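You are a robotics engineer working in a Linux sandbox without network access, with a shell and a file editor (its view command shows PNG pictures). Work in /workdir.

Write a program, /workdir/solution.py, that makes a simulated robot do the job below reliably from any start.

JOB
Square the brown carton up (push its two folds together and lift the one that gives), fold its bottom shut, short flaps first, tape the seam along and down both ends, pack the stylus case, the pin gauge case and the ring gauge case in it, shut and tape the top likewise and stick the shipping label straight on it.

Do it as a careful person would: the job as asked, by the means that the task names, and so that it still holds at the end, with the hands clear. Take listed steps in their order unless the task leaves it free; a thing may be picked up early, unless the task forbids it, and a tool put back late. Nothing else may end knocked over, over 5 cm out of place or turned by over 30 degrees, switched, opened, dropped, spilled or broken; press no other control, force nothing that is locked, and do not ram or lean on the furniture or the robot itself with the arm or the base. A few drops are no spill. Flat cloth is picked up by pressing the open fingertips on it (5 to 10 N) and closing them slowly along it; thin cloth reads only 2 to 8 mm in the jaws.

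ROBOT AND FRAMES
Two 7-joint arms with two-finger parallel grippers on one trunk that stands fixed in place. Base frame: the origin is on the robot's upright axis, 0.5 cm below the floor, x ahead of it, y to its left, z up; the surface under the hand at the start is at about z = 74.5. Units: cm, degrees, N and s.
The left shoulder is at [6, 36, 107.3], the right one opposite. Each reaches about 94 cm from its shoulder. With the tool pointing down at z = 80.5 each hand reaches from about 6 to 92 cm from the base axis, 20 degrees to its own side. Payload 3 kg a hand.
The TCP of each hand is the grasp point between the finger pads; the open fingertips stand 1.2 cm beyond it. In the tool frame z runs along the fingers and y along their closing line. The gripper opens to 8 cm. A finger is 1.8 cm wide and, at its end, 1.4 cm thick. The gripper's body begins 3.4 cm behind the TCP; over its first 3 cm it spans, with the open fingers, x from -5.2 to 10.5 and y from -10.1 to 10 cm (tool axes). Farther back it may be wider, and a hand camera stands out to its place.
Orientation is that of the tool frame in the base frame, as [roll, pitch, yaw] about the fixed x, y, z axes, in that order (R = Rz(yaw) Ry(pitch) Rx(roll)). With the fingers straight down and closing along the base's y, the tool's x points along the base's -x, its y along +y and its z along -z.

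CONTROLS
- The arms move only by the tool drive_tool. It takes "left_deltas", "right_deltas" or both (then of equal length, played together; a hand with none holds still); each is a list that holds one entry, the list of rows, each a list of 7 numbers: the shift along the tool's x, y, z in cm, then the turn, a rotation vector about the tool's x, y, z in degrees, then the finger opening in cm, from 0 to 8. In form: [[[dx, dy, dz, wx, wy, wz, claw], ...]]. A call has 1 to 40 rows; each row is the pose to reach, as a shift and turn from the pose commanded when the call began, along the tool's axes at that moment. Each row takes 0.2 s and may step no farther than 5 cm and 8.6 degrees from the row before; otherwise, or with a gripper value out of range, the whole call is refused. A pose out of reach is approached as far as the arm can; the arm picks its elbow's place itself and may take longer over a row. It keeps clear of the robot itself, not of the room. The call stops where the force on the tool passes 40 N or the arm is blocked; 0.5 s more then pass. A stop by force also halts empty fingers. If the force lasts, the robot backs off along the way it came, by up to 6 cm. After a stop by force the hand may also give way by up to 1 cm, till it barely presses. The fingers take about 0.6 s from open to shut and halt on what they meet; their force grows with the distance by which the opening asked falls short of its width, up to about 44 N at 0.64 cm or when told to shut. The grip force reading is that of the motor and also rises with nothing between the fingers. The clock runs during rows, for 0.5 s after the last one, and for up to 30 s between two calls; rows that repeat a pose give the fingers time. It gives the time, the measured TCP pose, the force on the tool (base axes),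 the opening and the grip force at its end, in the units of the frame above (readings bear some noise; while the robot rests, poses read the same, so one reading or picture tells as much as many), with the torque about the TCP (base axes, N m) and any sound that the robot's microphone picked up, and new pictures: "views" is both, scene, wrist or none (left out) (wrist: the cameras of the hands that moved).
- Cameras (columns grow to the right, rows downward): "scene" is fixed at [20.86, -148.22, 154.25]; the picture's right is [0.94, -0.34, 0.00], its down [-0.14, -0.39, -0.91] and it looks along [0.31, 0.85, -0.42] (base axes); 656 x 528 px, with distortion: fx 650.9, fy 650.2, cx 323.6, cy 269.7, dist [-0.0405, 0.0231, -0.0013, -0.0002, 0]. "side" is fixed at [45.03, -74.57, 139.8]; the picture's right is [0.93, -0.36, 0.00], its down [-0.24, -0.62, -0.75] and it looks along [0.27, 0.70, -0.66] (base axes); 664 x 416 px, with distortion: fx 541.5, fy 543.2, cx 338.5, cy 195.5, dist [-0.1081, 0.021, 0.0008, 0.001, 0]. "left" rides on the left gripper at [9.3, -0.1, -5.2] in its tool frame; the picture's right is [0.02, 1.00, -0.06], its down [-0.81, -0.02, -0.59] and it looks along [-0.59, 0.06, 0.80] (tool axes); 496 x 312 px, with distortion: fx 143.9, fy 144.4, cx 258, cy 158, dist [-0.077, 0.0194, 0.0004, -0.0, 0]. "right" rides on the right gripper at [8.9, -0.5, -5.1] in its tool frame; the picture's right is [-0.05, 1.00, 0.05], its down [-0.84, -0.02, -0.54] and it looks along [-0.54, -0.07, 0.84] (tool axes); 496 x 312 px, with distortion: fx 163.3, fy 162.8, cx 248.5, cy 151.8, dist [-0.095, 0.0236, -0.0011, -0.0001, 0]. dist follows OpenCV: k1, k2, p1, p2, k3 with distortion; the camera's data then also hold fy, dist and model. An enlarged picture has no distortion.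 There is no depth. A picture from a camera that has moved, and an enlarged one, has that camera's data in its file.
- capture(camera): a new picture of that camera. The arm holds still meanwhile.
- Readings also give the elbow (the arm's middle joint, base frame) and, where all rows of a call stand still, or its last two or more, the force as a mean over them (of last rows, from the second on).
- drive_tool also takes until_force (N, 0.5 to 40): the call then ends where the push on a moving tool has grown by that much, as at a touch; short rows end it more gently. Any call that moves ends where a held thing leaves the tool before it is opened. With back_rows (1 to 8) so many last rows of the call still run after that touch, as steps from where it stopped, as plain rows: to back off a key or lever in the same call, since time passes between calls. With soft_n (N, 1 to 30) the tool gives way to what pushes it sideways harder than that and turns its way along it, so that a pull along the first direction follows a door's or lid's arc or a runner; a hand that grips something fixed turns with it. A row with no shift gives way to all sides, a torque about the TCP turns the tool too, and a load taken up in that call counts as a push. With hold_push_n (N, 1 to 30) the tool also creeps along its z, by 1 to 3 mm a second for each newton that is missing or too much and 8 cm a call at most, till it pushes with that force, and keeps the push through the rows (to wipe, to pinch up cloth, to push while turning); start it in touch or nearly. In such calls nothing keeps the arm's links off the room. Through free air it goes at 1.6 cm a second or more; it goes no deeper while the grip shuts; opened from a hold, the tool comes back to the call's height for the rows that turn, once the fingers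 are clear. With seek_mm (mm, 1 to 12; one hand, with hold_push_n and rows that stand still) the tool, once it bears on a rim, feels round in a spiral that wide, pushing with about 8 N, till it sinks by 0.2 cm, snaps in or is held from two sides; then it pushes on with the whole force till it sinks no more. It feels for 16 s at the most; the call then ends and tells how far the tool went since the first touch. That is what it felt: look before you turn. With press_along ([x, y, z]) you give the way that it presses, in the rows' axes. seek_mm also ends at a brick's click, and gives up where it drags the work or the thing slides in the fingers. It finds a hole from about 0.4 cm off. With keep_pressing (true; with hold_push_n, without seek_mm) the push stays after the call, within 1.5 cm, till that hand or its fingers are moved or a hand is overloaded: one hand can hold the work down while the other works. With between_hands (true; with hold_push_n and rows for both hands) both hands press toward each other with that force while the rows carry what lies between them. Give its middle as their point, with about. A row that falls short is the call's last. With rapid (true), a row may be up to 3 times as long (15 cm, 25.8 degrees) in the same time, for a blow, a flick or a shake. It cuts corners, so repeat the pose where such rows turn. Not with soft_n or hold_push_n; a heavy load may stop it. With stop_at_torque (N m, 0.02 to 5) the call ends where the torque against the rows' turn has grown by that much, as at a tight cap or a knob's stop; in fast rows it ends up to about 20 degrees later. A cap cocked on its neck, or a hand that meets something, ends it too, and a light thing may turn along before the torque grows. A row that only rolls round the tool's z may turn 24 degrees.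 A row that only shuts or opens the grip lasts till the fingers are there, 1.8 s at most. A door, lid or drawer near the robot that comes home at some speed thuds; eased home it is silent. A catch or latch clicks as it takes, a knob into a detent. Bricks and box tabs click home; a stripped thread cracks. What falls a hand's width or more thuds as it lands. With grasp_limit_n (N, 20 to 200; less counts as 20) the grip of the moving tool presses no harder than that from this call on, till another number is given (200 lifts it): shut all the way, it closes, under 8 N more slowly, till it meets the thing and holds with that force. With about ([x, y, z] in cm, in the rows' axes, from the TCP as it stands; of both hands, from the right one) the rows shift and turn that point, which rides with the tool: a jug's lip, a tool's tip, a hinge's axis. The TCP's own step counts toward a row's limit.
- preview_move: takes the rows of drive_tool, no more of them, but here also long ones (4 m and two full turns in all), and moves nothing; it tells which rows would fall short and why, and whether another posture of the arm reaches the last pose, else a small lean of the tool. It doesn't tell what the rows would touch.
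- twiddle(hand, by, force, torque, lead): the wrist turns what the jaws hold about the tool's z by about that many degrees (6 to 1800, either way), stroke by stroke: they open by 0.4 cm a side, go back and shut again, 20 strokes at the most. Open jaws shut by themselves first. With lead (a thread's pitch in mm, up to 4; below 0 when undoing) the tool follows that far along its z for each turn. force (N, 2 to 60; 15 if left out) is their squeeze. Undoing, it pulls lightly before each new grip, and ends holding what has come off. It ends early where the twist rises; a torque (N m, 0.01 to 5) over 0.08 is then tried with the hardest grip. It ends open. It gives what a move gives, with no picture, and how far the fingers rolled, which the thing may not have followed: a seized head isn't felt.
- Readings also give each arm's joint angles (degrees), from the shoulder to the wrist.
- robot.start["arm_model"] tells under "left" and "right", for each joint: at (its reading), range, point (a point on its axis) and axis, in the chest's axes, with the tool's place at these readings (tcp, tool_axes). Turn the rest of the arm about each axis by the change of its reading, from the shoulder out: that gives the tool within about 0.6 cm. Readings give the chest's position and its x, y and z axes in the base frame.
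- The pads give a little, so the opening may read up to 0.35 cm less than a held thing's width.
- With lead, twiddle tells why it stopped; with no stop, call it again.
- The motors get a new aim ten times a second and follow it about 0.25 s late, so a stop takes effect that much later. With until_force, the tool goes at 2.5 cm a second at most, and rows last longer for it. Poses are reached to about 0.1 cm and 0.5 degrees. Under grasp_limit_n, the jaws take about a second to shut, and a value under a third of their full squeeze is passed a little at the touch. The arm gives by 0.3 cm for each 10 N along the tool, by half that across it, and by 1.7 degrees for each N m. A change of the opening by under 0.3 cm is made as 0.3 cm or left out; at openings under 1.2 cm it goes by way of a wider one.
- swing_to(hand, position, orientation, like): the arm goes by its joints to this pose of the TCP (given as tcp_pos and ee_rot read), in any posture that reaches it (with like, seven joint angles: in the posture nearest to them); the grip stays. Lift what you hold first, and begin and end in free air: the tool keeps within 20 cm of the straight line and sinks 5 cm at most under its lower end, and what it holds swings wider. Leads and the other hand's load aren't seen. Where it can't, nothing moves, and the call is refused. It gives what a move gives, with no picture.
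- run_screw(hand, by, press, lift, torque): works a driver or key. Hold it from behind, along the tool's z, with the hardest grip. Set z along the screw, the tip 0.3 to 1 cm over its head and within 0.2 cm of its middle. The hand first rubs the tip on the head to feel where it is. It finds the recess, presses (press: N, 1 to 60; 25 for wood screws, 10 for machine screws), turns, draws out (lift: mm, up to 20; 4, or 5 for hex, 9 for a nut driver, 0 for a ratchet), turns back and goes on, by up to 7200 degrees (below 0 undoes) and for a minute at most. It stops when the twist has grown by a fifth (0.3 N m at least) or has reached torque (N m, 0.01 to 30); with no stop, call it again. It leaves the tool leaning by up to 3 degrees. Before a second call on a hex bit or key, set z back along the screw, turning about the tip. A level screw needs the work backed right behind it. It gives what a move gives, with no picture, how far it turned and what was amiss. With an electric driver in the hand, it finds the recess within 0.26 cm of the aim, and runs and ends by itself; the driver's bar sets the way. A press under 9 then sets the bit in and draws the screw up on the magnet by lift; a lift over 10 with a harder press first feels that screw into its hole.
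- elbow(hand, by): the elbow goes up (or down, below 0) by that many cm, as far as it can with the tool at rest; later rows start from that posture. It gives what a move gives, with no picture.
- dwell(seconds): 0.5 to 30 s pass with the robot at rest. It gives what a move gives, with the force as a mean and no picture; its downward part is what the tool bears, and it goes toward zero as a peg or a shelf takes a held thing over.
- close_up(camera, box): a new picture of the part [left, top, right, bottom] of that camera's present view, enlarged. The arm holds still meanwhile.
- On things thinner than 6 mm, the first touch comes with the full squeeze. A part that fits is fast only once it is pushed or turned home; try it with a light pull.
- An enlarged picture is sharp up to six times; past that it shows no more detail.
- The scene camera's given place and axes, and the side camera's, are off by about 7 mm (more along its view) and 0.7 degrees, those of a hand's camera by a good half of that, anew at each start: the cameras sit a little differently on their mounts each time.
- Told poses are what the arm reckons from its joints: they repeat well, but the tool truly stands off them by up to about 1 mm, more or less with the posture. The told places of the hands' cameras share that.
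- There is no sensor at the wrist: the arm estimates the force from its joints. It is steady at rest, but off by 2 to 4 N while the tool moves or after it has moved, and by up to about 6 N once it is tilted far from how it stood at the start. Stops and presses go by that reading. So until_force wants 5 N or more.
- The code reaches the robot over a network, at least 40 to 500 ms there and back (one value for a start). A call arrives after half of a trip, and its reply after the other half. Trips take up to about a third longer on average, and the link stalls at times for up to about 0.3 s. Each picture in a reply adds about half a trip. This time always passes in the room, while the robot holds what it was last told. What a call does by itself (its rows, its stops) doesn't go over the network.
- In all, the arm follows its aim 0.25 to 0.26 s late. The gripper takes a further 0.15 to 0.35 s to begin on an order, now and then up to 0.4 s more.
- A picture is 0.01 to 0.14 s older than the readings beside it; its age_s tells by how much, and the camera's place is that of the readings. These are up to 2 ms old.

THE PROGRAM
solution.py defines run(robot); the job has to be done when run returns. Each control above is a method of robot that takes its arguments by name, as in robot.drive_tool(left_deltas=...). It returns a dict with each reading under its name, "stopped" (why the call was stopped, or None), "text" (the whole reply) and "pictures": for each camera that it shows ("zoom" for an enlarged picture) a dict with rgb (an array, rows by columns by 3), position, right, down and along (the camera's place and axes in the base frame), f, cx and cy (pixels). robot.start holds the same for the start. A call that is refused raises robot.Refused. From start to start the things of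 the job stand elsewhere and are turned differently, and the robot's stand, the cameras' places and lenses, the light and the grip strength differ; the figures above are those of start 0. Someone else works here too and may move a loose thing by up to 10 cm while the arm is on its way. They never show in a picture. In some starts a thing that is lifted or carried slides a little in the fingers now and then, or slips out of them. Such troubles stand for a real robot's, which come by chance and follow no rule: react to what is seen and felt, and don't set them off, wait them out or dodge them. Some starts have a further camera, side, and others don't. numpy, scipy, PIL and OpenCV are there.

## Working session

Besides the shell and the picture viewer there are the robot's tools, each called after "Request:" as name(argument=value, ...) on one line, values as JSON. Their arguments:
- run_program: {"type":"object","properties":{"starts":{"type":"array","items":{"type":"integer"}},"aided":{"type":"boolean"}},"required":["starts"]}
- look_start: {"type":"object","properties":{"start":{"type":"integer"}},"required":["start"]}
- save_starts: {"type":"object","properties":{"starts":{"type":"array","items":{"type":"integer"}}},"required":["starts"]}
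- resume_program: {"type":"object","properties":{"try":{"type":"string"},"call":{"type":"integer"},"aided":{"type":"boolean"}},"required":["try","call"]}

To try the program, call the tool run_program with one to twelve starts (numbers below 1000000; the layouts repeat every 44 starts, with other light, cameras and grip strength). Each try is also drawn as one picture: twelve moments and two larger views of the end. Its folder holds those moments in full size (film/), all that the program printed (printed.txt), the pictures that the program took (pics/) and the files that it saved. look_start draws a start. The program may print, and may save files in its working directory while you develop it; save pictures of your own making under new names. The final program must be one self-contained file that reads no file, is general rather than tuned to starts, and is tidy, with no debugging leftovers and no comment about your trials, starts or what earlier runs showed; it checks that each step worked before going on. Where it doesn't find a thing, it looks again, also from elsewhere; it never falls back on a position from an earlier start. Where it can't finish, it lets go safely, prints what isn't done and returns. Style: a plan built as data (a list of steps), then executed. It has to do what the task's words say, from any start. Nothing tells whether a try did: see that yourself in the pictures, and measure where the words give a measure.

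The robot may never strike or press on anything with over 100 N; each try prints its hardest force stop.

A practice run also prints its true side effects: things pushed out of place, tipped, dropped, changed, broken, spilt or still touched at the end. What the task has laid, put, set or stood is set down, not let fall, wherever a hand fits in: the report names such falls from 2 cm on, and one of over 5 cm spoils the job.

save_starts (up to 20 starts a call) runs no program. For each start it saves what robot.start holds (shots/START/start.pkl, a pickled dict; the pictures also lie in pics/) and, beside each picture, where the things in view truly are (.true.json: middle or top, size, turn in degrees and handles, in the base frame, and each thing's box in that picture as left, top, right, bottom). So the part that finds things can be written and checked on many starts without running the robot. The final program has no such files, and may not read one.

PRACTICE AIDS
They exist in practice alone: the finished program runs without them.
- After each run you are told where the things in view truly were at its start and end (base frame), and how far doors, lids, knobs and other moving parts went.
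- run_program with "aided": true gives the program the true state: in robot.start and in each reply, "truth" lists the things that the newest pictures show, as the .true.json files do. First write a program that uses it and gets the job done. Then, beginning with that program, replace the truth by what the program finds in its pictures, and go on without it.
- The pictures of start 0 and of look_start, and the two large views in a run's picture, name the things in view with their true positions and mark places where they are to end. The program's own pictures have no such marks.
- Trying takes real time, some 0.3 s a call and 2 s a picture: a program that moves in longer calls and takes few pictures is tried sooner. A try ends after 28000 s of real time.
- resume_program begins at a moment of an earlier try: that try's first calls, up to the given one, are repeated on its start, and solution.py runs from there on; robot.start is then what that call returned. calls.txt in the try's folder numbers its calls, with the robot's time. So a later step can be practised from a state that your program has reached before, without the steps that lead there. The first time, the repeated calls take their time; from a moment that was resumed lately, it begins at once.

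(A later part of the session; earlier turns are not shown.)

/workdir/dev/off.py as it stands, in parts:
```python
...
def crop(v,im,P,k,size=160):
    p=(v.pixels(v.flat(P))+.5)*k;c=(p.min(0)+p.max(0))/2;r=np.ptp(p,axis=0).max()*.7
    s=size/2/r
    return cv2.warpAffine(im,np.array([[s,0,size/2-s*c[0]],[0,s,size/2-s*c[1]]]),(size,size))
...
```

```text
truly, at the end (base frame, cm): brown carton middle [54.8, 5.2, 77.8], turned 9.0 degrees; stylus case middle [61.0, -1.2, 75.1], turned -82.0 degrees; brown carton inside top [55.9, -1.9, 73.8], turned 9.0 degrees; pin gauge case middle [51.0, -0.9, 75.3], turned -82.0 degrees; ring gauge case middle [55.8, 1.3, 75.2], turned 8.0 degrees; shipping label middle [55.3, -4.3, 82.6], turned -81.0 degrees; brown carton left top flap middle [49.3, -2.9, 82.0], turned to 89.9 degrees (shut 90.0, open 0.0); brown carton front top flap middle [55.3, 1.7, 82.4], turned to 90.2 degrees (shut 90.0, open 0.0); brown carton back top flap middle [56.4, -5.5, 82.4], turned to 90.3 degrees (shut 90.0, open 0.0); brown carton left wall middle [45.8, -3.4, 77.8], turned to 89.8 degrees (shut 90.0, open 0.0)
truly, parts that move: brown carton left top flap turns from 90 (shut) to 0 (open) degrees: 0 at the start, -136.9 to 108.9 on the way, 89.9 at the end; brown carton front top flap turns from 90 (shut) to 0 (open) degrees: 0 at the start, -138.1 to 90.3 on the way, 90.2 at the end; brown carton left wall turns from 90 (shut) to 0 (open) degrees: 2 at the start, 2 to 135 on the way, 89.8 at the end; brown carton back top flap turns from 90 (shut) to 0 (open) degrees: 0 at the start, -136.3 to 90.4 on the way, 90.3 at the end; brown carton back wall turns from 90 (shut) to 0 (open) degrees: 178 at the start, 45 to 178 on the way,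 90.2 at the end; brown carton right top flap turns from 90 (shut) to 0 (open) degrees: -0 at the start, -138.6 to 109.5 on the way, 90 at the end; brown carton left bottom flap turns from 90 (shut) to 0 (open) degrees: 0 at the start, 0 to 108.6 on the way, 89.7 at the end; brown carton front bottom flap turns from 90 (shut) to 0 (open) degrees: 0 at the start, 0 to 90.3 on the way, 90 at the end

start 137: the program ran to its end; ended at 1155 s after 512 calls; force stops 0; side effects: none; picture: runs/134_start137/film.png
truly, at the start (base frame, cm): brown carton middle [61.5, -10.8, 74.6], turned -91.0 degrees; stylus case middle [66.4, 10.8, 75.6], turned -105.0 degrees; brown carton inside top [56.9, -10.7, 82.0], turned -91.0 degrees; pin gauge case middle [56.7, 10.5, 75.8], turned 77.0 degrees; ring gauge case middle [79.6, 9.9, 75.9], turned 180.0 degrees; shipping label middle [87.5, 18.3, 81.9], turned -100.0 degrees; brown carton back bottom flap middle [52.5, -25.2, 75.5], turned to 0.0 degrees (shut 90.0, open 0.0); brown carton front bottom flap middle [52.6, -10.7, 74.6], turned to 0.0 degrees (shut 90.0, open 0.0); brown carton left bottom flap middle [53.0, -8.6, 75.2], turned to 0.0 degrees (shut 90.0, open 0.0); brown carton back wall middle [61.3, -25.3, 75.5], turned to 178.0 degrees (shut 90.0, open 0.0); brown carton left wall middle [61.5, -8.7, 75.2], turned to 2.0 degrees (shut 90.0, open 0.0); brown carton back top flap middle [70.2, -25.3, 75.5], turned to 0.0 degrees (shut 90.0, open 0.0); brown carton left top flap middle [69.9, -8.7, 75.2], turned to 0.0 degrees (shut 90.0, open 0.0); brown carton front top flap middle [70.3, -10.9, 74.6], turned to 0.0 degrees (shut 90.0, open 0.0); red tape gun middle [58.0, -43.9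, 77.3], turned 33.0 degrees; label feeder middle [90.1, 17.8, 78.1], turned -100.0 degrees
truly, at the end (base frame, cm): brown carton middle [59.1, -8.2, 79.7], turned -171.0 degrees; stylus case middle [64.1, -1.3, 76.4], turned 85.0 degrees; brown carton inside top [57.9, -0.9, 75.2], turned -171.0 degrees; pin gauge case middle [52.7, -1.1, 76.5], turned -75.0 degrees; ring gauge case middle [58.9, 2.7, 76.6], turned -80.0 degrees; shipping label middle [57.9, -3.4, 85.1], turned -81.0 degrees; brown carton back top flap middle [57.2, 2.8, 84.9], turned to 90.2 degrees (shut 90.0, open 0.0); brown carton right top flap middle [52.1, -1.8, 84.5], turned to 90.0 degrees (shut 90.0, open 0.0); brown carton front top flap middle [58.5, -4.6, 84.9], turned to 90.3 degrees (shut 90.0, open 0.0); brown carton back wall middle [56.6, 6.4, 79.7], turned to 90.3 degrees (shut 90.0, open 0.0); red tape gun middle [58.2, -44.2, 77.3], turned 35.0 degrees; brown carton right wall middle [48.4, -2.4, 79.7], turned to 89.7 degrees (shut 90.0, open 0.0)
truly, parts that move: brown carton back bottom flap turns from 90 (shut) to 0 (open) degrees: 0 at the start, 0 to 90.3 on the way, 90 at the end; brown carton front bottom flap turns from 90 (shut) to 0 (open) degrees: 0 at the start, -1.4 to 90.4 on the way, 90 at the end; brown carton left bottom flap turns from 90 (shut) to 0 (open) degrees: 0 at the start, 0 to 108.6 on the way, 89.7 at the end; brown carton back wall turns from 90 (shut) to 0 (open) degrees: 178 at the start, 45 to 178 on the way, 90.3 at the end; brown carton left wall turns from 90 (shut) to 0 (open) degrees: 2 at the start, 2 to 135 on the way, 89.7 at the end; brown carton back top flap turns from 90 (shut) to 0 (open) degrees: 0 at the start, -139.2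 to 90.3 on the way, 90.2 at the end; brown carton left top flap turns from 90 (shut) to 0 (open) degrees: 0 at the start, -139.1 to 109.3 on the way, 90 at the end; brown carton front top flap turns from 90 (shut) to 0 (open) degrees: 0 at the start, -136 to 90.3 on the way, 90.3 at the end
Could not clear room for the work: stopped in row 23 (left hand): the held thing left the tool; the commanded pose is now the measured one.
Could not pack the pin gauge case: stopped in row 4 (left hand): the held thing left the tool; the commanded pose is now the measured one.
Could not pack the pin gauge case: stopped in row 9 (left hand): the held thing left the tool; the commanded pose is now the measured one.
Could not put the tape gun back: stopped in row 4 (right hand): the held thing left the tool; the commanded pose is now the measured one.

start 138: the program ran to its end; ended at 1123 s after 452 calls; force stops 1, the hardest at 40 N; side effects: none; picture: runs/134_start138/film.png
truly, at the start (base frame, cm): brown carton middle [65.3, -20.4, 74.7], turned -107.0 degrees; stylus case middle [58.8, -2.0, 75.8], turned 134.0 degrees; brown carton inside top [61.4, -19.2, 81.3], turned -107.0 degrees; pin gauge case middle [49.5, 13.0, 76.0], turned 104.0 degrees; ring gauge case middle [73.7, -2.7, 76.1], turned 135.0 degrees; shipping label middle [77.2, 11.9, 82.1], turned -93.0 degrees; brown carton back bottom flap middle [53.9, -30.3, 75.6], turned to 0.0 degrees (shut 90.0, open 0.0); brown carton right bottom flap middle [53.5, -32.9, 75.0], turned to -0.0 degrees (shut 90.0, open 0.0); brown carton back wall middle [61.5, -32.6, 75.6], turned to 178.0 degrees (shut 90.0, open 0.0); brown carton right wall middle [60.8, -35.1, 75.0], turned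 to 2.0 degrees (shut 90.0, open 0.0); brown carton front bottom flap middle [57.6, -18.1, 74.7], turned to 0.0 degrees (shut 90.0, open 0.0); brown carton left bottom flap middle [58.8, -15.7, 75.4], turned to 0.0 degrees (shut 90.0, open 0.0); brown carton left wall middle [66.0, -17.9, 75.4], turned to 2.0 degrees (shut 90.0, open 0.0); brown carton back top flap middle [69.1, -35.0, 75.6], turned to 0.0 degrees (shut 90.0, open 0.0); brown carton right top flap middle [68.0, -37.3, 75.0], turned to -0.0 degrees (shut 90.0, open 0.0); yellow lead plug middle [69.6, 34.4, 75.3], turned -126.0 degrees
truly, at the end (base frame, cm): brown carton middle [59.2, -10.9, 79.4], turned -169.0 degrees; stylus case middle [63.2, -3.3, 76.5], turned -79.0 degrees; brown carton inside top [57.9, -4.5, 75.3], turned -169.0 degrees; ring gauge case middle [59.2, -6.5, 76.6], turned 11.0 degrees; shipping label middle [58.3, -6.1, 84.3], turned -78.0 degrees; brown carton back top flap middle [57.3, -1.2, 84.1], turned to 90.3 degrees (shut 90.0, open 0.0); brown carton right top flap middle [52.2, -5.6, 83.7], turned to 89.9 degrees (shut 90.0, open 0.0); brown carton front top flap middle [58.6, -7.7, 84.1], turned to 90.3 degrees (shut 90.0, open 0.0); brown carton back wall middle [56.6, 2.0, 79.4], turned to 90.2 degrees (shut 90.0, open 0.0); brown carton right wall middle [49.0, -6.2, 79.4], turned to 89.8 degrees (shut 90.0, open 0.0)
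truly, parts that move: brown carton back bottom flap turns from 90 (shut) to 0 (open) degrees: 0 at the start, 0 to 90.4 on the way, 90 at the end; brown carton right bottom flap turns from 90 (shut) to 0 (open) degrees: -0 at the start, -3.1 to 109.5 on the way, 89.6 at the end; brown carton back wall turns from 90 (shut) to 0 (open) degrees: 178 at the start, 45 to 178 on the way, 90.2 at the end; brown carton right wall turns from 90 (shut) to 0 (open) degrees: 2 at the start, 2 to 135 on the way, 89.8 at the end; brown carton front bottom flap turns from 90 (shut) to 0 (open) degrees: 0 at the start, -1 to 90.4 on the way, 90 at the end; brown carton left bottom flap turns from 90 (shut) to 0 (open) degrees: 0 at the start, 0 to 110.3 on the way, 89.6 at the end; brown carton left wall turns from 90 (shut) to 0 (open) degrees: 2 at the start, 2 to 135 on the way, 89.8 at the end; brown carton back top flap turns from 90 (shut) to 0 (open) degrees: 0 at the start, -140.4 to 90.4 on the way, 90.3 at the end
Could not clear room for the work: stopped in row 7 (left hand): the held thing left the tool; the commanded pose is now the measured one.

start 139: the program ran to its end; ended at 1157 s after 460 calls; force stops 1, the hardest at 40 N; side effects: none; picture: runs/134_start139/film.png
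truly, at the start (base frame, cm): brown carton middle [70.2, -19.6, 74.0], turned -48.0 degrees; stylus case middle [63.0, -5.4, 75.1], turned -153.0 degrees; brown carton inside top [67.2, -22.2, 81.8], turned -48.0 degrees; pin gauge case middle [75.6, 0.6, 75.3], turned -36.0 degrees; ring gauge case middle [54.8, 11.6, 75.4], turned -3.0 degrees; shipping label middle [79.0, 15.7, 81.3], turned -68.0 degrees; label feeder middle [81.5, 16.7, 77.5], turned -68.0 degrees; yellow lead plug middle [68.5, 37.5, 74.5], turned 163.0 degrees; brown carton left bottom flap middle [62.9, -23.6, 74.6], turned to 0.0 degrees (shut 90.0, open 0.0); brown carton front bottom flap middle [63.8, -25.2, 74.0], turned to 0.0 degrees (shut 90.0, open 0.0); black lead plug middle [65.4, 48.1, 74.5], turned -168.0 degrees; brown carton left wall middle [69.0, -18.2, 74.6], turned to 2.0 degrees (shut 90.0, open 0.0); brown carton back bottom flap middle [73.9, -36.6, 74.9], turned to 0.0 degrees (shut 90.0, open 0.0); green lead plug middle [54.4, 50.7, 74.5], turned -168.0 degrees; brown carton right bottom flap middle [75.4, -37.7, 74.2], turned to -0.0 degrees (shut 90.0, open 0.0); brown carton left top flap middle [75.0, -12.9, 74.6], turned to 0.0 degrees (shut 90.0, open 0.0)
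truly, at the end (base frame, cm): brown carton middle [58.1, -15.4, 78.6], turned 179.0 degrees; stylus case middle [64.2, -6.0, 75.8], turned -90.0 degrees; brown carton inside top [58.2, -7.6, 74.6], turned 179.0 degrees; pin gauge case middle [53.2, -4.8, 76.0], turned 89.0 degrees; ring gauge case middle [59.4, -5.4, 76.1], turned 90.0 degrees; shipping label middle [58.1, -10.4, 83.4], turned -91.0 degrees; brown carton back top flap middle [58.2, -3.7, 83.2], turned to 90.2 degrees (shut 90.0, open 0.0); brown carton front top flap middle [58.1, -11.5, 83.2], turned to 90.2 degrees (shut 90.0, open 0.0); brown carton right top flap middle [52.4, -7.5, 82.8], turned to 89.9 degrees (shut 90.0, open 0.0); brown carton back wall middle [58.2, 0.2, 78.6], turned to 90.1 degrees (shut 90.0, open 0.0)
truly, parts that move: brown carton left bottom flap turns from 90 (shut) to 0 (open) degrees: 0 at the start, 0 to 109.7 on the way, 89.7 at the end; brown carton front bottom flap turns from 90 (shut) to 0 (open) degrees: 0 at the start, -1.3 to 90.3 on the way, 90 at the end; brown carton left wall turns from 90 (shut) to 0 (open) degrees: 2 at the start, 2 to 135 on the way, 89.9 at the end; brown carton back bottom flap turns from 90 (shut) to 0 (open) degrees: 0 at the start, 0 to 90.3 on the way, 90 at the end; brown carton right bottom flap turns from 90 (shut) to 0 (open) degrees: -0 at the start, -4.1 to 109.8 on the way, 89.7 at the end; brown carton left top flap turns from 90 (shut) to 0 (open) degrees: 0 at the start, -139.7 to 108.5 on the way, 89.9 at the end; brown carton back wall turns from 90 (shut) to 0 (open) degrees: 178 at the start, 45 to 178 on the way, 90.1 at the end; brown carton right wall turns from 90 (shut) to 0 (open) degrees: 2 at the start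, 2 to 135 on the way, 89.9 at the end

start 140: the program ran to its end; ended at 1128 s after 430 calls; force stops 0; side effects: none; picture: runs/134_start140/film.png
truly, at the start (base frame, cm): brown carton middle [75.5, -8.9, 74.0], turned -85.0 degrees; stylus case middle [74.2, 5.7, 75.1], turned -172.0 degrees; brown carton inside top [71.7, -9.3, 81.8], turned -85.0 degrees; pin gauge case middle [54.9, -4.2, 75.3], turned 151.0 degrees; ring gauge case middle [67.1, 12.7, 75.4], turned 158.0 degrees; shipping label middle [85.3, 17.1, 81.3], turned -96.0 degrees; brown carton back bottom flap middle [68.6, -24.9, 74.9], turned to 0.0 degrees (shut 90.0, open 0.0); brown carton right bottom flap middle [69.0, -25.9, 74.2], turned to -0.0 degrees (shut 90.0, open 0.0); brown carton front bottom flap middle [67.2, -9.7, 74.0], turned to 0.0 degrees (shut 90.0, open 0.0); brown carton left bottom flap middle [67.5, -8.7, 74.6], turned to 0.0 degrees (shut 90.0, open 0.0); brown carton back wall middle [76.8, -24.2, 74.9], turned to 178.0 degrees (shut 90.0, open 0.0); brown carton right wall middle [76.9, -25.2, 74.2], turned to 2.0 degrees (shut 90.0, open 0.0); yellow lead plug middle [61.6, 38.9, 74.5], turned -164.0 degrees; brown carton left wall middle [75.4, -8.0, 74.6], turned to 2.0 degrees (shut 90.0, open 0.0); brown carton back top flap middle [85.1, -23.4, 74.9], turned to 0.0 degrees (shut 90.0, open 0.0); brown carton right top flap middle [84.8, -24.4, 74.2], turned to -0.0 degrees (shut 90.0, open 0.0)
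truly, at the end (base frame, cm): brown carton middle [60.1, -16.6, 78.4], turned -165.0 degrees; stylus case middle [64.2, -8.1, 75.8], turned -81.0 degrees; brown carton inside top [58.1, -9.0, 74.6], turned -165.0 degrees; pin gauge case middle [53.2, -8.4, 76.0], turned -75.0 degrees; ring gauge case middle [59.2, -6.3, 76.1], turned 13.0 degrees; shipping label middle [58.7, -11.8, 83.0], turned -74.0 degrees; brown carton back top flap middle [57.0, -5.2, 82.8], turned to 90.2 degrees (shut 90.0, open 0.0); brown carton right top flap middle [53.3, -10.3, 82.4], turned to 89.9 degrees (shut 90.0, open 0.0); brown carton back wall middle [56.0, -1.4, 78.4], turned to 90.4 degrees (shut 90.0, open 0.0); brown carton front top flap middle [59.1, -12.8, 82.8], turned to 90.2 degrees (shut 90.0, open 0.0)
truly, parts that move: brown carton back bottom flap turns from 90 (shut) to 0 (open) degrees: 0 at the start, 0 to 90.3 on the way, 90 at the end; brown carton right bottom flap turns from 90 (shut) to 0 (open) degrees: -0 at the start, -3 to 106.2 on the way, 89.7 at the end; brown carton front bottom flap turns from 90 (shut) to 0 (open) degrees: 0 at the start, -0.1 to 90.3 on the way, 90 at the end; brown carton left bottom flap turns from 90 (shut) to 0 (open) degrees: 0 at the start, 0 to 108.5 on the way, 89.7 at the end; brown carton back wall turns from 90 (shut) to 0 (open) degrees: 178 at the start, 48.9 to 178 on the way, 90.4 at the end; brown carton right wall turns from 90 (shut) to 0 (open) degrees: 2 at the start, 2 to 131.1 on the way, 89.6 at the end; brown carton left wall turns from 90 (shut) to 0 (open) degrees: 2 at the start, 2 to 131.1 on the way, 89.6 at the end; brown carton back top flap turns from 90 (shut) to 0 (open) degrees: 0 at the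 start, -141.1 to 90.3 on the way, 90.2 at the end

start 141: the program ran to its end; ended at 1090 s after 421 calls; force stops 0; side effects: none; picture: runs/134_start141/film.png
truly, at the start (base frame, cm): stylus case middle [81.6, 4.7, 74.8], turned 2.0 degrees; brown carton inside top [66.3, -13.9, 81.4], turned -104.0 degrees; pin gauge case middle [68.9, 0.9, 75.0], turned -4.0 degrees; ring gauge case middle [67.9, 16.6, 75.1], turned -130.0 degrees; shipping label middle [83.6, 21.0, 81.1], turned -98.0 degrees; brown carton back bottom flap middle [58.4, -27.4, 74.7], turned to 0.0 degrees (shut 90.0, open 0.0); brown carton right bottom flap middle [58.1, -30.4, 74.0], turned to -0.0 degrees (shut 90.0, open 0.0); brown carton front bottom flap middle [62.0, -12.8, 73.7], turned to 0.0 degrees (shut 90.0, open 0.0); brown carton left bottom flap middle [63.1, -10.0, 74.4], turned to 0.0 degrees (shut 90.0, open 0.0); brown carton back wall middle [67.1, -29.5, 74.7], turned to 178.0 degrees (shut 90.0, open 0.0); brown carton right wall middle [66.4, -32.5, 74.0], turned to 2.0 degrees (shut 90.0, open 0.0); brown carton left wall middle [71.4, -12.0, 74.4], turned to 2.0 degrees (shut 90.0, open 0.0); brown carton back top flap middle [75.8, -31.6, 74.7], turned to 0.0 degrees (shut 90.0, open 0.0); brown carton right top flap middle [74.7, -34.5, 74.0], turned to -0.0 degrees (shut 90.0, open 0.0); label feeder middle [86.2, 20.6, 77.3], turned -98.0 degrees; brown carton front top flap middle [79.3, -17.1, 73.7], turned to 0.0 degrees (shut 90.0, open 0.0)
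truly, at the end (base frame, cm): brown carton middle [60.6, -10.5, 78.9], turned -175.0 degrees; stylus case middle [66.0, -4.0, 75.6], turned 93.0 degrees; brown carton inside top [59.9, -2.9, 74.3], turned -175.0 degrees; pin gauge case middle [54.4, -2.5, 75.8], turned 95.0 degrees; ring gauge case middle [60.5, -5.2, 75.7], turned -86.0 degrees; shipping label middle [58.7, -5.7, 84.2], turned -85.0 degrees; brown carton back top flap middle [59.6, 1.0, 84.0], turned to 90.2 degrees (shut 90.0, open 0.0); brown carton right top flap middle [53.1, -3.4, 83.6], turned to 90.0 degrees (shut 90.0, open 0.0); brown carton front top flap middle [60.3, -6.7, 84.0], turned to 90.3 degrees (shut 90.0, open 0.0); brown carton back wall middle [59.3, 4.8, 78.9], turned to 90.3 degrees (shut 90.0, open 0.0); brown carton right wall middle [49.3, -3.7, 78.9], turned to 89.7 degrees (shut 90.0, open 0.0)
truly, parts that move: brown carton back bottom flap turns from 90 (shut) to 0 (open) degrees: 0 at the start, -0.1 to 90.3 on the way, 90 at the end; brown carton right bottom flap turns from 90 (shut) to 0 (open) degrees: -0 at the start, -4.6 to 109.7 on the way, 89.7 at the end; brown carton front bottom flap turns from 90 (shut) to 0 (open) degrees: 0 at the start, -1.7 to 90.3 on the way, 90 at the end; brown carton left bottom flap turns from 90 (shut) to 0 (open) degrees: 0 at the start, 0 to 107.7 on the way, 89.7 at the end; brown carton back wall turns from 90 (shut) to 0 (open) degrees: 178 at the start, 45 to 178 on the way, 90.3 at the end; brown carton right wall turns from 90 (shut) to 0 (open) degrees: 2 at the start, 2 to 135 on the way, 89.7 at the end; brown carton left wall turns from 90 (shut) to 0 (open) degrees: 2 at the start, 2 to 135 on the way, 89.7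 at the end; brown carton back top flap turns from 90 (shut) to 0 (open) degrees: 0 at the start, -139.8 to 90.3 on the way, 90.2 at the end
```

```bash
cd /workdir; md5sum solution.py; ls runs | grep '^134'; ls runs/134_start135 runs/134_start135/film; ls runs/134_start135/pics | wc -l; ls runs/134_start135/pics | head -100; cat mont.py
```

```text
87ff269983f584076e5ef2fd6bd6cb0c  solution.py
134_start134
134_start135
134_start136
134_start137
134_start138
134_start139
134_start140
134_start141
134_start40
134_start41
134_start42
134_start43
runs/134_start135:
calls.txt
film
film.png
pics
printed.txt
solution.py

runs/134_start135/film:
00_0s.png
01_40s.png
02_74s.png
03_117s.png
04_178s.png
05_257s.png
06_361s.png
07_505s.png
08_705s.png
09_833s.png
10_987s.png
11_1145s.png
208
000_left.json
000_left.png
000_right.json
000_right.png
000_scene.json
000_scene.png
000_side.json
000_side.png
002_left.json
002_left.png
003_right.json
003_right.png
006_left.json
006_left.png
007_right.json
007_right.png
015_zoom.json
015_zoom.png
017_zoom.json
017_zoom.png
020_zoom.json
020_zoom.png
022_zoom.json
022_zoom.png
025_zoom.json
025_zoom.png
027_zoom.json
027_zoom.png
030_left.json
030_left.png
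031_right.json
031_right.png
033_left.json
033_left.png
034_right.json
034_right.png
035_zoom.json
035_zoom.png
037_zoom.json
037_zoom.png
038_zoom.json
038_zoom.png
039_zoom.json
039_zoom.png
040_zoom.json
040_zoom.png
041_zoom.json
041_zoom.png
042_zoom.json
042_zoom.png
043_zoom.json
043_zoom.png
045_zoom.json
045_zoom.png
046_zoom.json
046_zoom.png
047_zoom.json
047_zoom.png
048_zoom.json
048_zoom.png
049_zoom.json
049_zoom.png
050_zoom.json
050_zoom.png
051_zoom.json
051_zoom.png
052_zoom.json
052_zoom.png
053_zoom.json
053_zoom.png
054_zoom.json
054_zoom.png
056_zoom.json
056_zoom.png
057_zoom.json
057_zoom.png
060_left.json
060_left.png
061_zoom.json
061_zoom.png
076_left.json
076_left.png
077_zoom.json
077_zoom.png
092_left.json
092_left.png
093_right.json
093_right.png
107_left.json
107_left.png
108_right.json
108_right.png
116_left.json
116_left.png
117_right.json
117_right.png
138_left.json
138_left.png
139_right.json
139_right.png
#!/usr/bin/env python3
import sys
from PIL import Image, ImageDraw
import os
cols=int(sys.argv[1]); scale=float(sys.argv[2]); fs=sys.argv[3:]
ims=[Image.open(f).convert('RGB') for f in fs]
ims=[m.resize((int(m.width*scale),int(m.height*scale)),Image.LANCZOS) for m in ims]
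w=max(m.width for m in ims);h=max(m.height for m in ims)
W=Image.new('RGB',(w*cols,h*((len(ims)+cols-1)//cols)))
for i,m in enumerate(ims):
    ImageDraw.Draw(m).text((3,3),os.path.basename(fs[i]),fill=(255,255,0))
    W.paste(m,(w*(i%cols),h*(i//cols)))
W.save('/tmp/m.png')
```

```bash
cd /workdir; for s in 40 41 42 43 134 135 136 137 138 139 140 141; do echo "== $s"; cat runs/134_start$s/printed.txt | head -30; done
```

```text
== 40
Could not tape the top: stopped in row 8 (right hand): the held thing left the tool; the commanded pose is now the measured one.
== 41
== 42
Could not pack the ring gauge case: stopped in row 4 (left hand): the held thing left the tool; the commanded pose is now the measured one.
== 43
Could not clear room for the work: stopped in row 4 (left hand): the held thing left the tool; the commanded pose is now the measured one.
== 134
== 135
== 136
== 137
Could not clear room for the work: stopped in row 23 (left hand): the held thing left the tool; the commanded pose is now the measured one.
Could not pack the pin gauge case: stopped in row 4 (left hand): the held thing left the tool; the commanded pose is now the measured one.
Could not pack the pin gauge case: stopped in row 9 (left hand): the held thing left the tool; the commanded pose is now the measured one.
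Could not put the tape gun back: stopped in row 4 (right hand): the held thing left the tool; the commanded pose is now the measured one.
== 138
Could not clear room for the work: stopped in row 7 (left hand): the held thing left the tool; the commanded pose is now the measured one.
== 139
== 140
== 141
```

View /workdir/runs/134_start135/film.png

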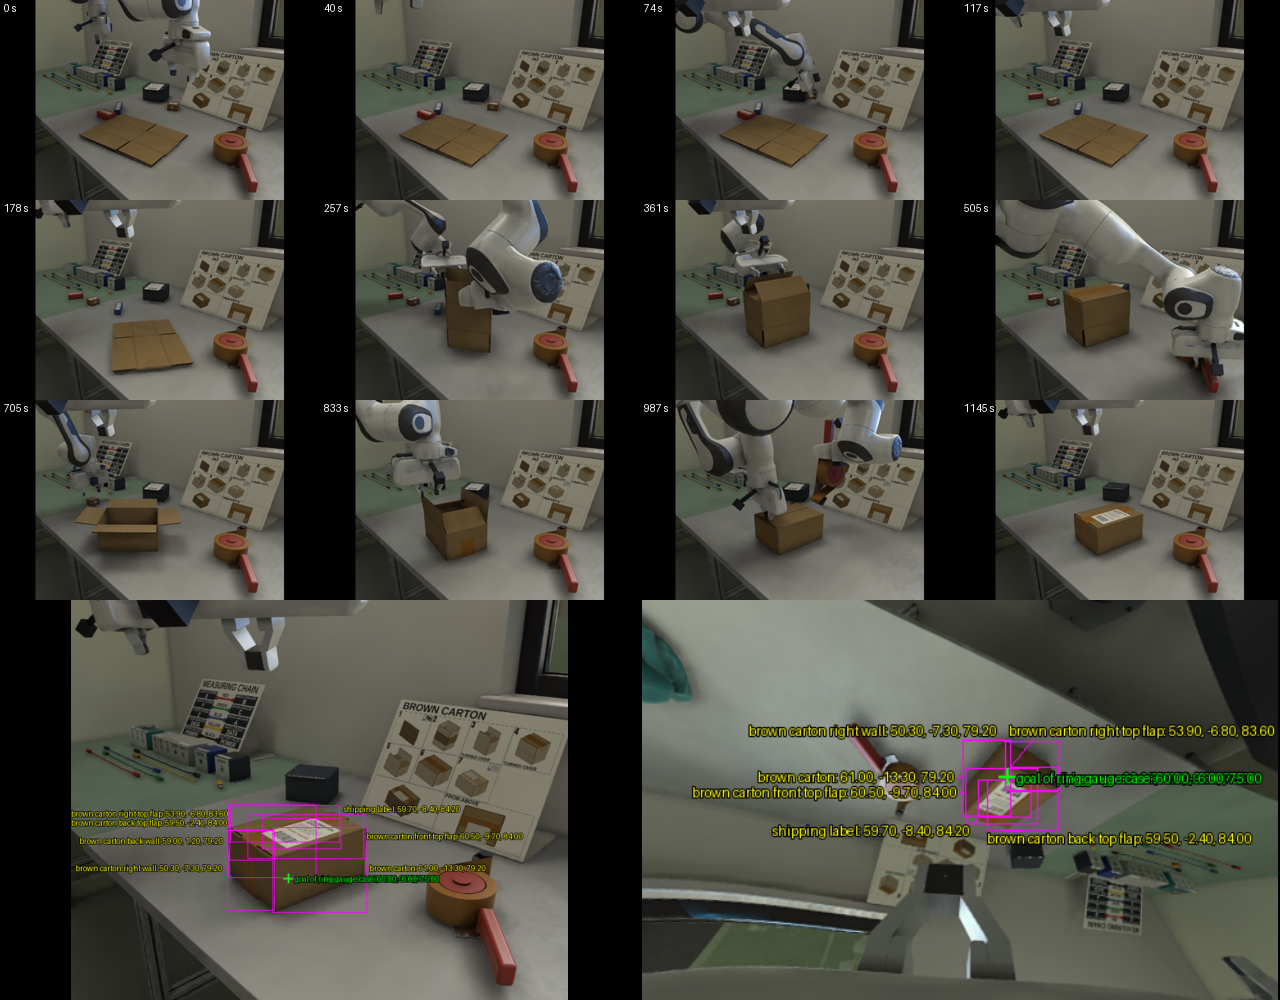

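```bash
cd /workdir; ls runs/134_start135/pics | grep png | tail -55 | tr '\n' ' '; echo; ls runs/134_start138/pics | grep png | tail -65 | tr '\n' ' '; echo; wc -l runs/134_start135/calls.txt runs/134_start138/calls.txt; ls runs/134_start138/film; head -5 runs/134_start135/calls.txt | cut -c1-200
```

```text
139_right.png 150_left.png 151_right.png 161_left.png 162_right.png 172_left.png 173_right.png 196_left.png 197_right.png 200_right.png 201_zoom.png 211_left.png 212_zoom.png 254_left.png 255_right.png 268_left.png 269_right.png 278_left.png 279_right.png 290_left.png 291_right.png 293_left.png 294_zoom.png 295_zoom.png 307_left.png 308_right.png 310_left.png 311_zoom.png 323_left.png 324_right.png 326_left.png 327_zoom.png 339_left.png 340_right.png 351_left.png 352_right.png 361_left.png 362_right.png 370_left.png 371_right.png 381_left.png 382_right.png 407_left.png 408_right.png 410_right.png 411_zoom.png 420_left.png 421_zoom.png 459_left.png 460_right.png 462_left.png 463_zoom.png 468_left.png 484_left.png 485_zoom.png 
092_zoom.png 095_left.png 096_zoom.png 110_right.png 111_zoom.png 124_left.png 125_right.png 133_left.png 134_right.png 155_left.png 156_right.png 167_left.png 168_right.png 178_left.png 179_right.png 190_left.png 191_right.png 214_left.png 215_right.png 218_right.png 219_zoom.png 229_left.png 230_zoom.png 272_left.png 273_right.png 287_left.png 288_right.png 297_left.png 298_right.png 309_left.png 310_right.png 312_left.png 313_zoom.png 314_zoom.png 327_left.png 328_right.png 331_left.png 332_zoom.png 343_left.png 344_right.png 346_right.png 348_zoom.png 359_left.png 360_right.png 374_left.png 375_right.png 384_left.png 385_right.png 394_left.png 395_right.png 403_left.png 404_right.png 426_left.png 427_right.png 429_right.png 430_zoom.png 439_left.png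 440_zoom.png 478_left.png 479_right.png 481_left.png 482_zoom.png 487_left.png 506_left.png 507_zoom.png 
  430 runs/134_start135/calls.txt
  452 runs/134_start138/calls.txt
  882 total
00_0s.png
01_44s.png
02_82s.png
03_121s.png
04_182s.png
05_262s.png
06_365s.png
07_506s.png
08_697s.png
09_820s.png
10_964s.png
11_1123s.png
1 2.7 s drive_tool
2 3.0 s capture
3 3.4 s capture
4 5.2 s drive_tool
5 5.5 s capture
```

```bash
cd /workdir; a=runs/134_start135/pics; b=runs/134_start138/pics; ./mont.py 2 1.6 $a/339_left.png $a/340_right.png $b/359_left.png $b/360_right.png $b/374_left.png $b/375_right.png
```

```text
(no output)
```

View /tmp/m.png

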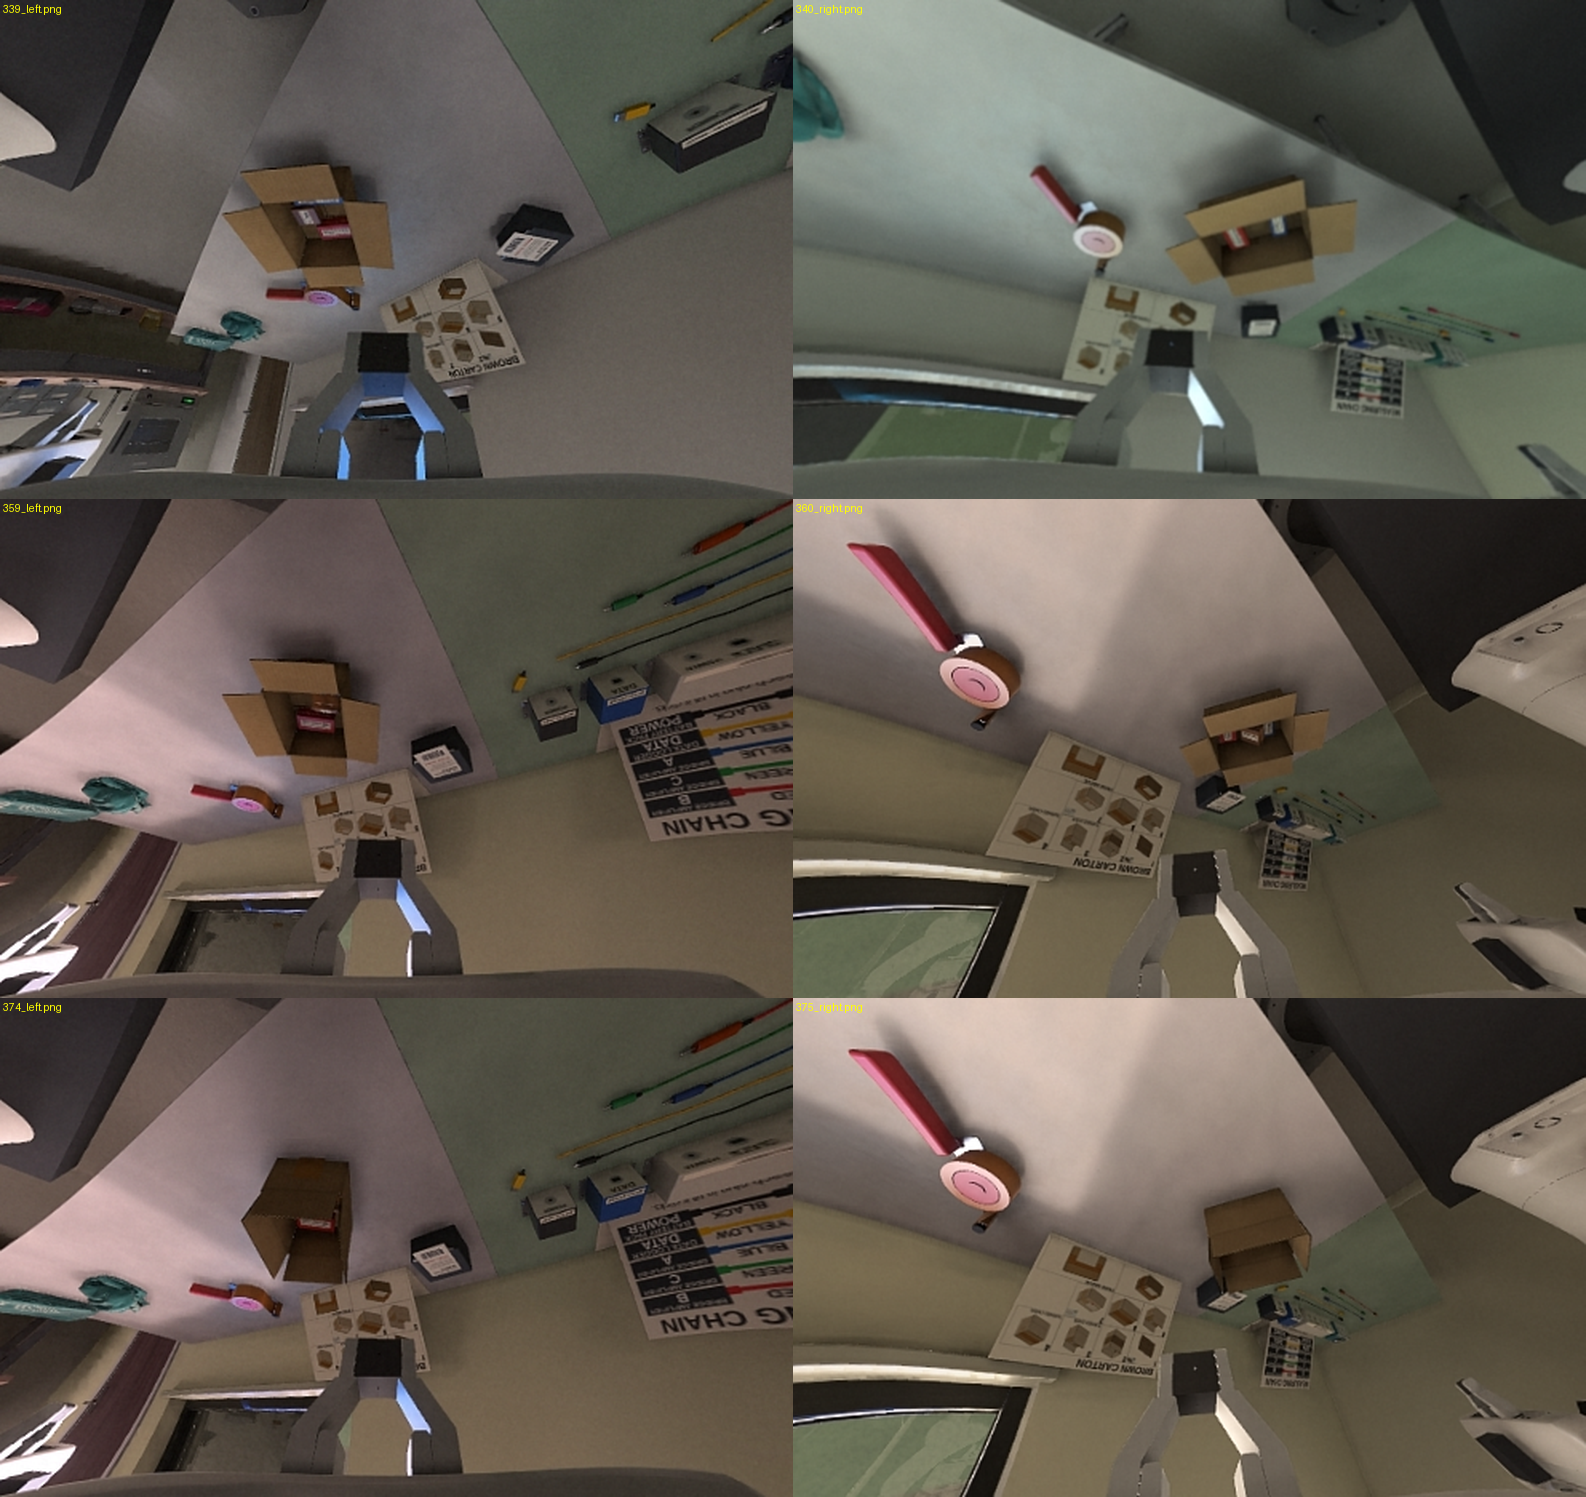

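```bash
cd /workdir; md5sum solution.py; python3 - <<'E'
from PIL import Image, ImageDraw
a='runs/134_start135/pics/'; b='runs/134_start138/pics/'
items=[(a+'339_left.png',(195,140)),(a+'340_right.png',(293,147)),(b+'359_left.png',(192,135)),(b+'360_right.png',(287,150))]
W=Image.new('RGB',(1400,1000))
for i,(f,(x,y)) in enumerate(items):
    m=Image.open(f).convert('RGB').crop((x-49,y-35,x+49,y+35)).resize((700,500),Image.LANCZOS).point(lambda v:min(255,int(255*(v/255)**0.65)))
    ImageDraw.Draw(m).text((4,4),f,fill=(255,255,0))
    W.paste(m,(700*(i%2),500*(i//2)))
W.save('/tmp/packed_check.png')
E
```

```text
87ff269983f584076e5ef2fd6bd6cb0c  solution.py
```

View /tmp/packed_check.png

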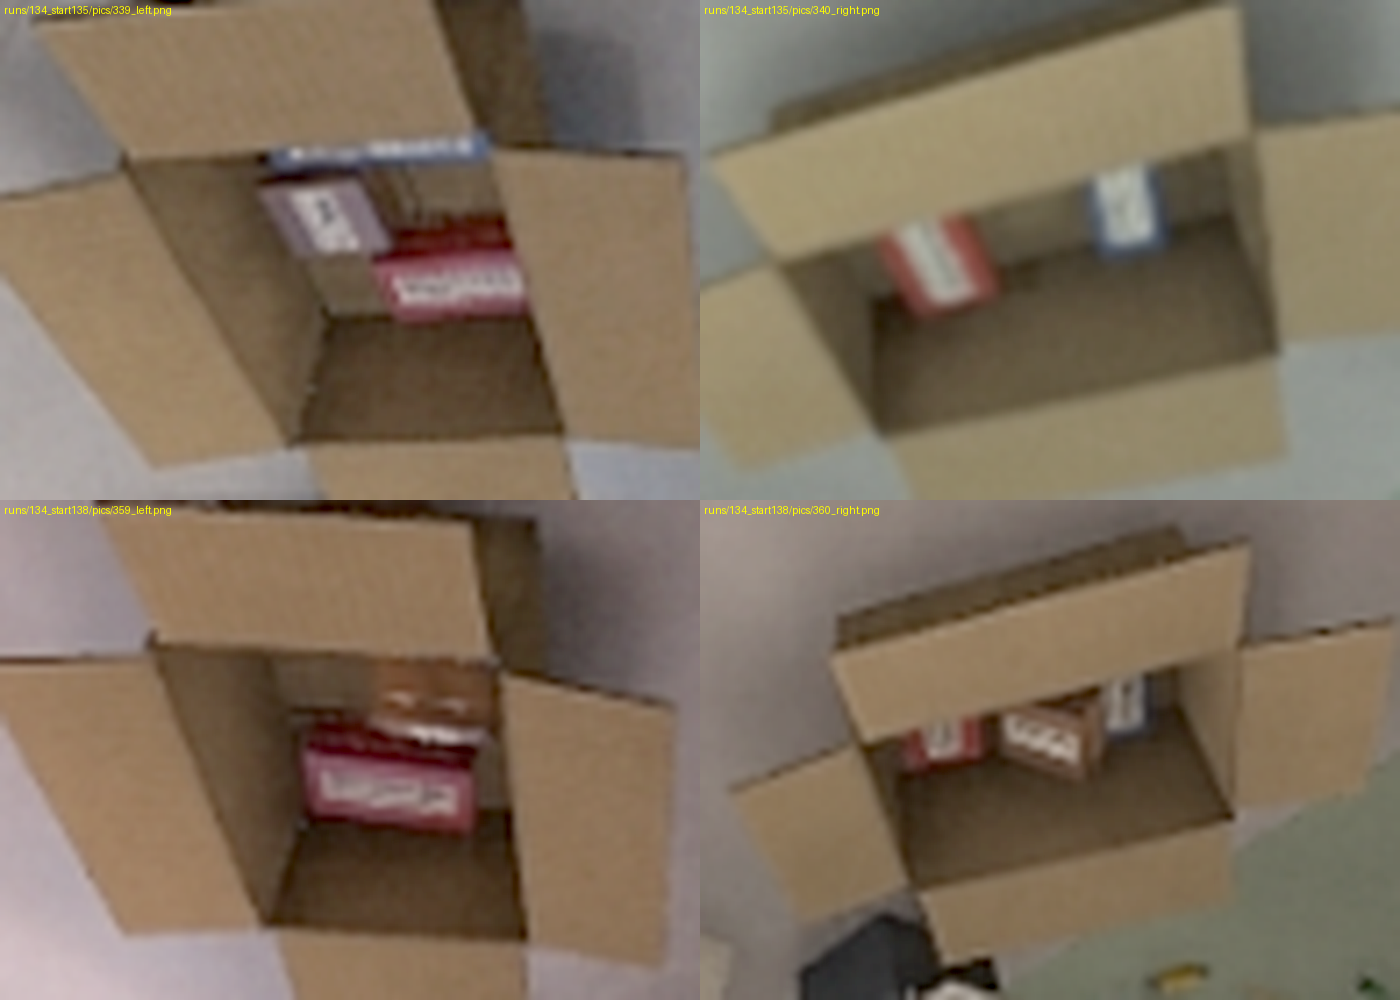

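```bash
cd /workdir; python3 - <<'E'
from PIL import Image, ImageDraw
import glob
S=[40,41,42,43,134,135,136,137,138,139,140,141]
W=Image.new('RGB',(4*480,3*386))
Z=Image.new('RGB',(4*480,3*400))
for i,s in enumerate(S):
    f=sorted(glob.glob(f'runs/134_start{s}/film/11_*.png'))[0]
    m=Image.open(f).convert('RGB'); print(s,m.size,end=' ')
    m=m.resize((480,386),Image.LANCZOS).point(lambda v:min(255,int(255*(v/255)**0.8)))
    ImageDraw.Draw(m).text((4,4),str(s),fill=(255,255,0)); W.paste(m,(480*(i%4),386*(i//4)))
    f=sorted(glob.glob(f'runs/134_start{s}/pics/*_zoom.png'))[-1]
    m=Image.open(f).convert('RGB'); print(f,m.size, sum(1 for _ in open(f'runs/134_start{s}/calls.txt')))
    m.thumbnail((480,400),Image.LANCZOS); m=m.point(lambda v:min(255,int(255*(v/255)**0.8)))
    ImageDraw.Draw(m).text((4,4),f[9:],fill=(255,255,0)); Z.paste(m,(480*(i%4),400*(i//4)))
W.save('/tmp/ends_134.png'); Z.save('/tmp/zooms_134.png')
E
```

```text
40 (640, 400) runs/134_start40/pics/515_zoom.png (496, 312) 458
41 (640, 400) runs/134_start41/pics/515_zoom.png (496, 312) 461
42 (640, 400) runs/134_start42/pics/507_zoom.png (496, 312) 454
43 (640, 400) runs/134_start43/pics/549_zoom.png (496, 312) 494
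134 (640, 400) runs/134_start134/pics/491_zoom.png (496, 312) 437
135 (640, 400) runs/134_start135/pics/485_zoom.png (496, 312) 430
136 (640, 400) runs/134_start136/pics/495_zoom.png (496, 312) 438
137 (640, 400) runs/134_start137/pics/565_zoom.png (496, 312) 512
138 (640, 400) runs/134_start138/pics/507_zoom.png (496, 312) 452
139 (640, 400) runs/134_start139/pics/516_zoom.png (496, 312) 460
140 (640, 400) runs/134_start140/pics/485_zoom.png (496, 312) 430
141 (640, 400) runs/134_start141/pics/474_zoom.png (496, 312) 421
```

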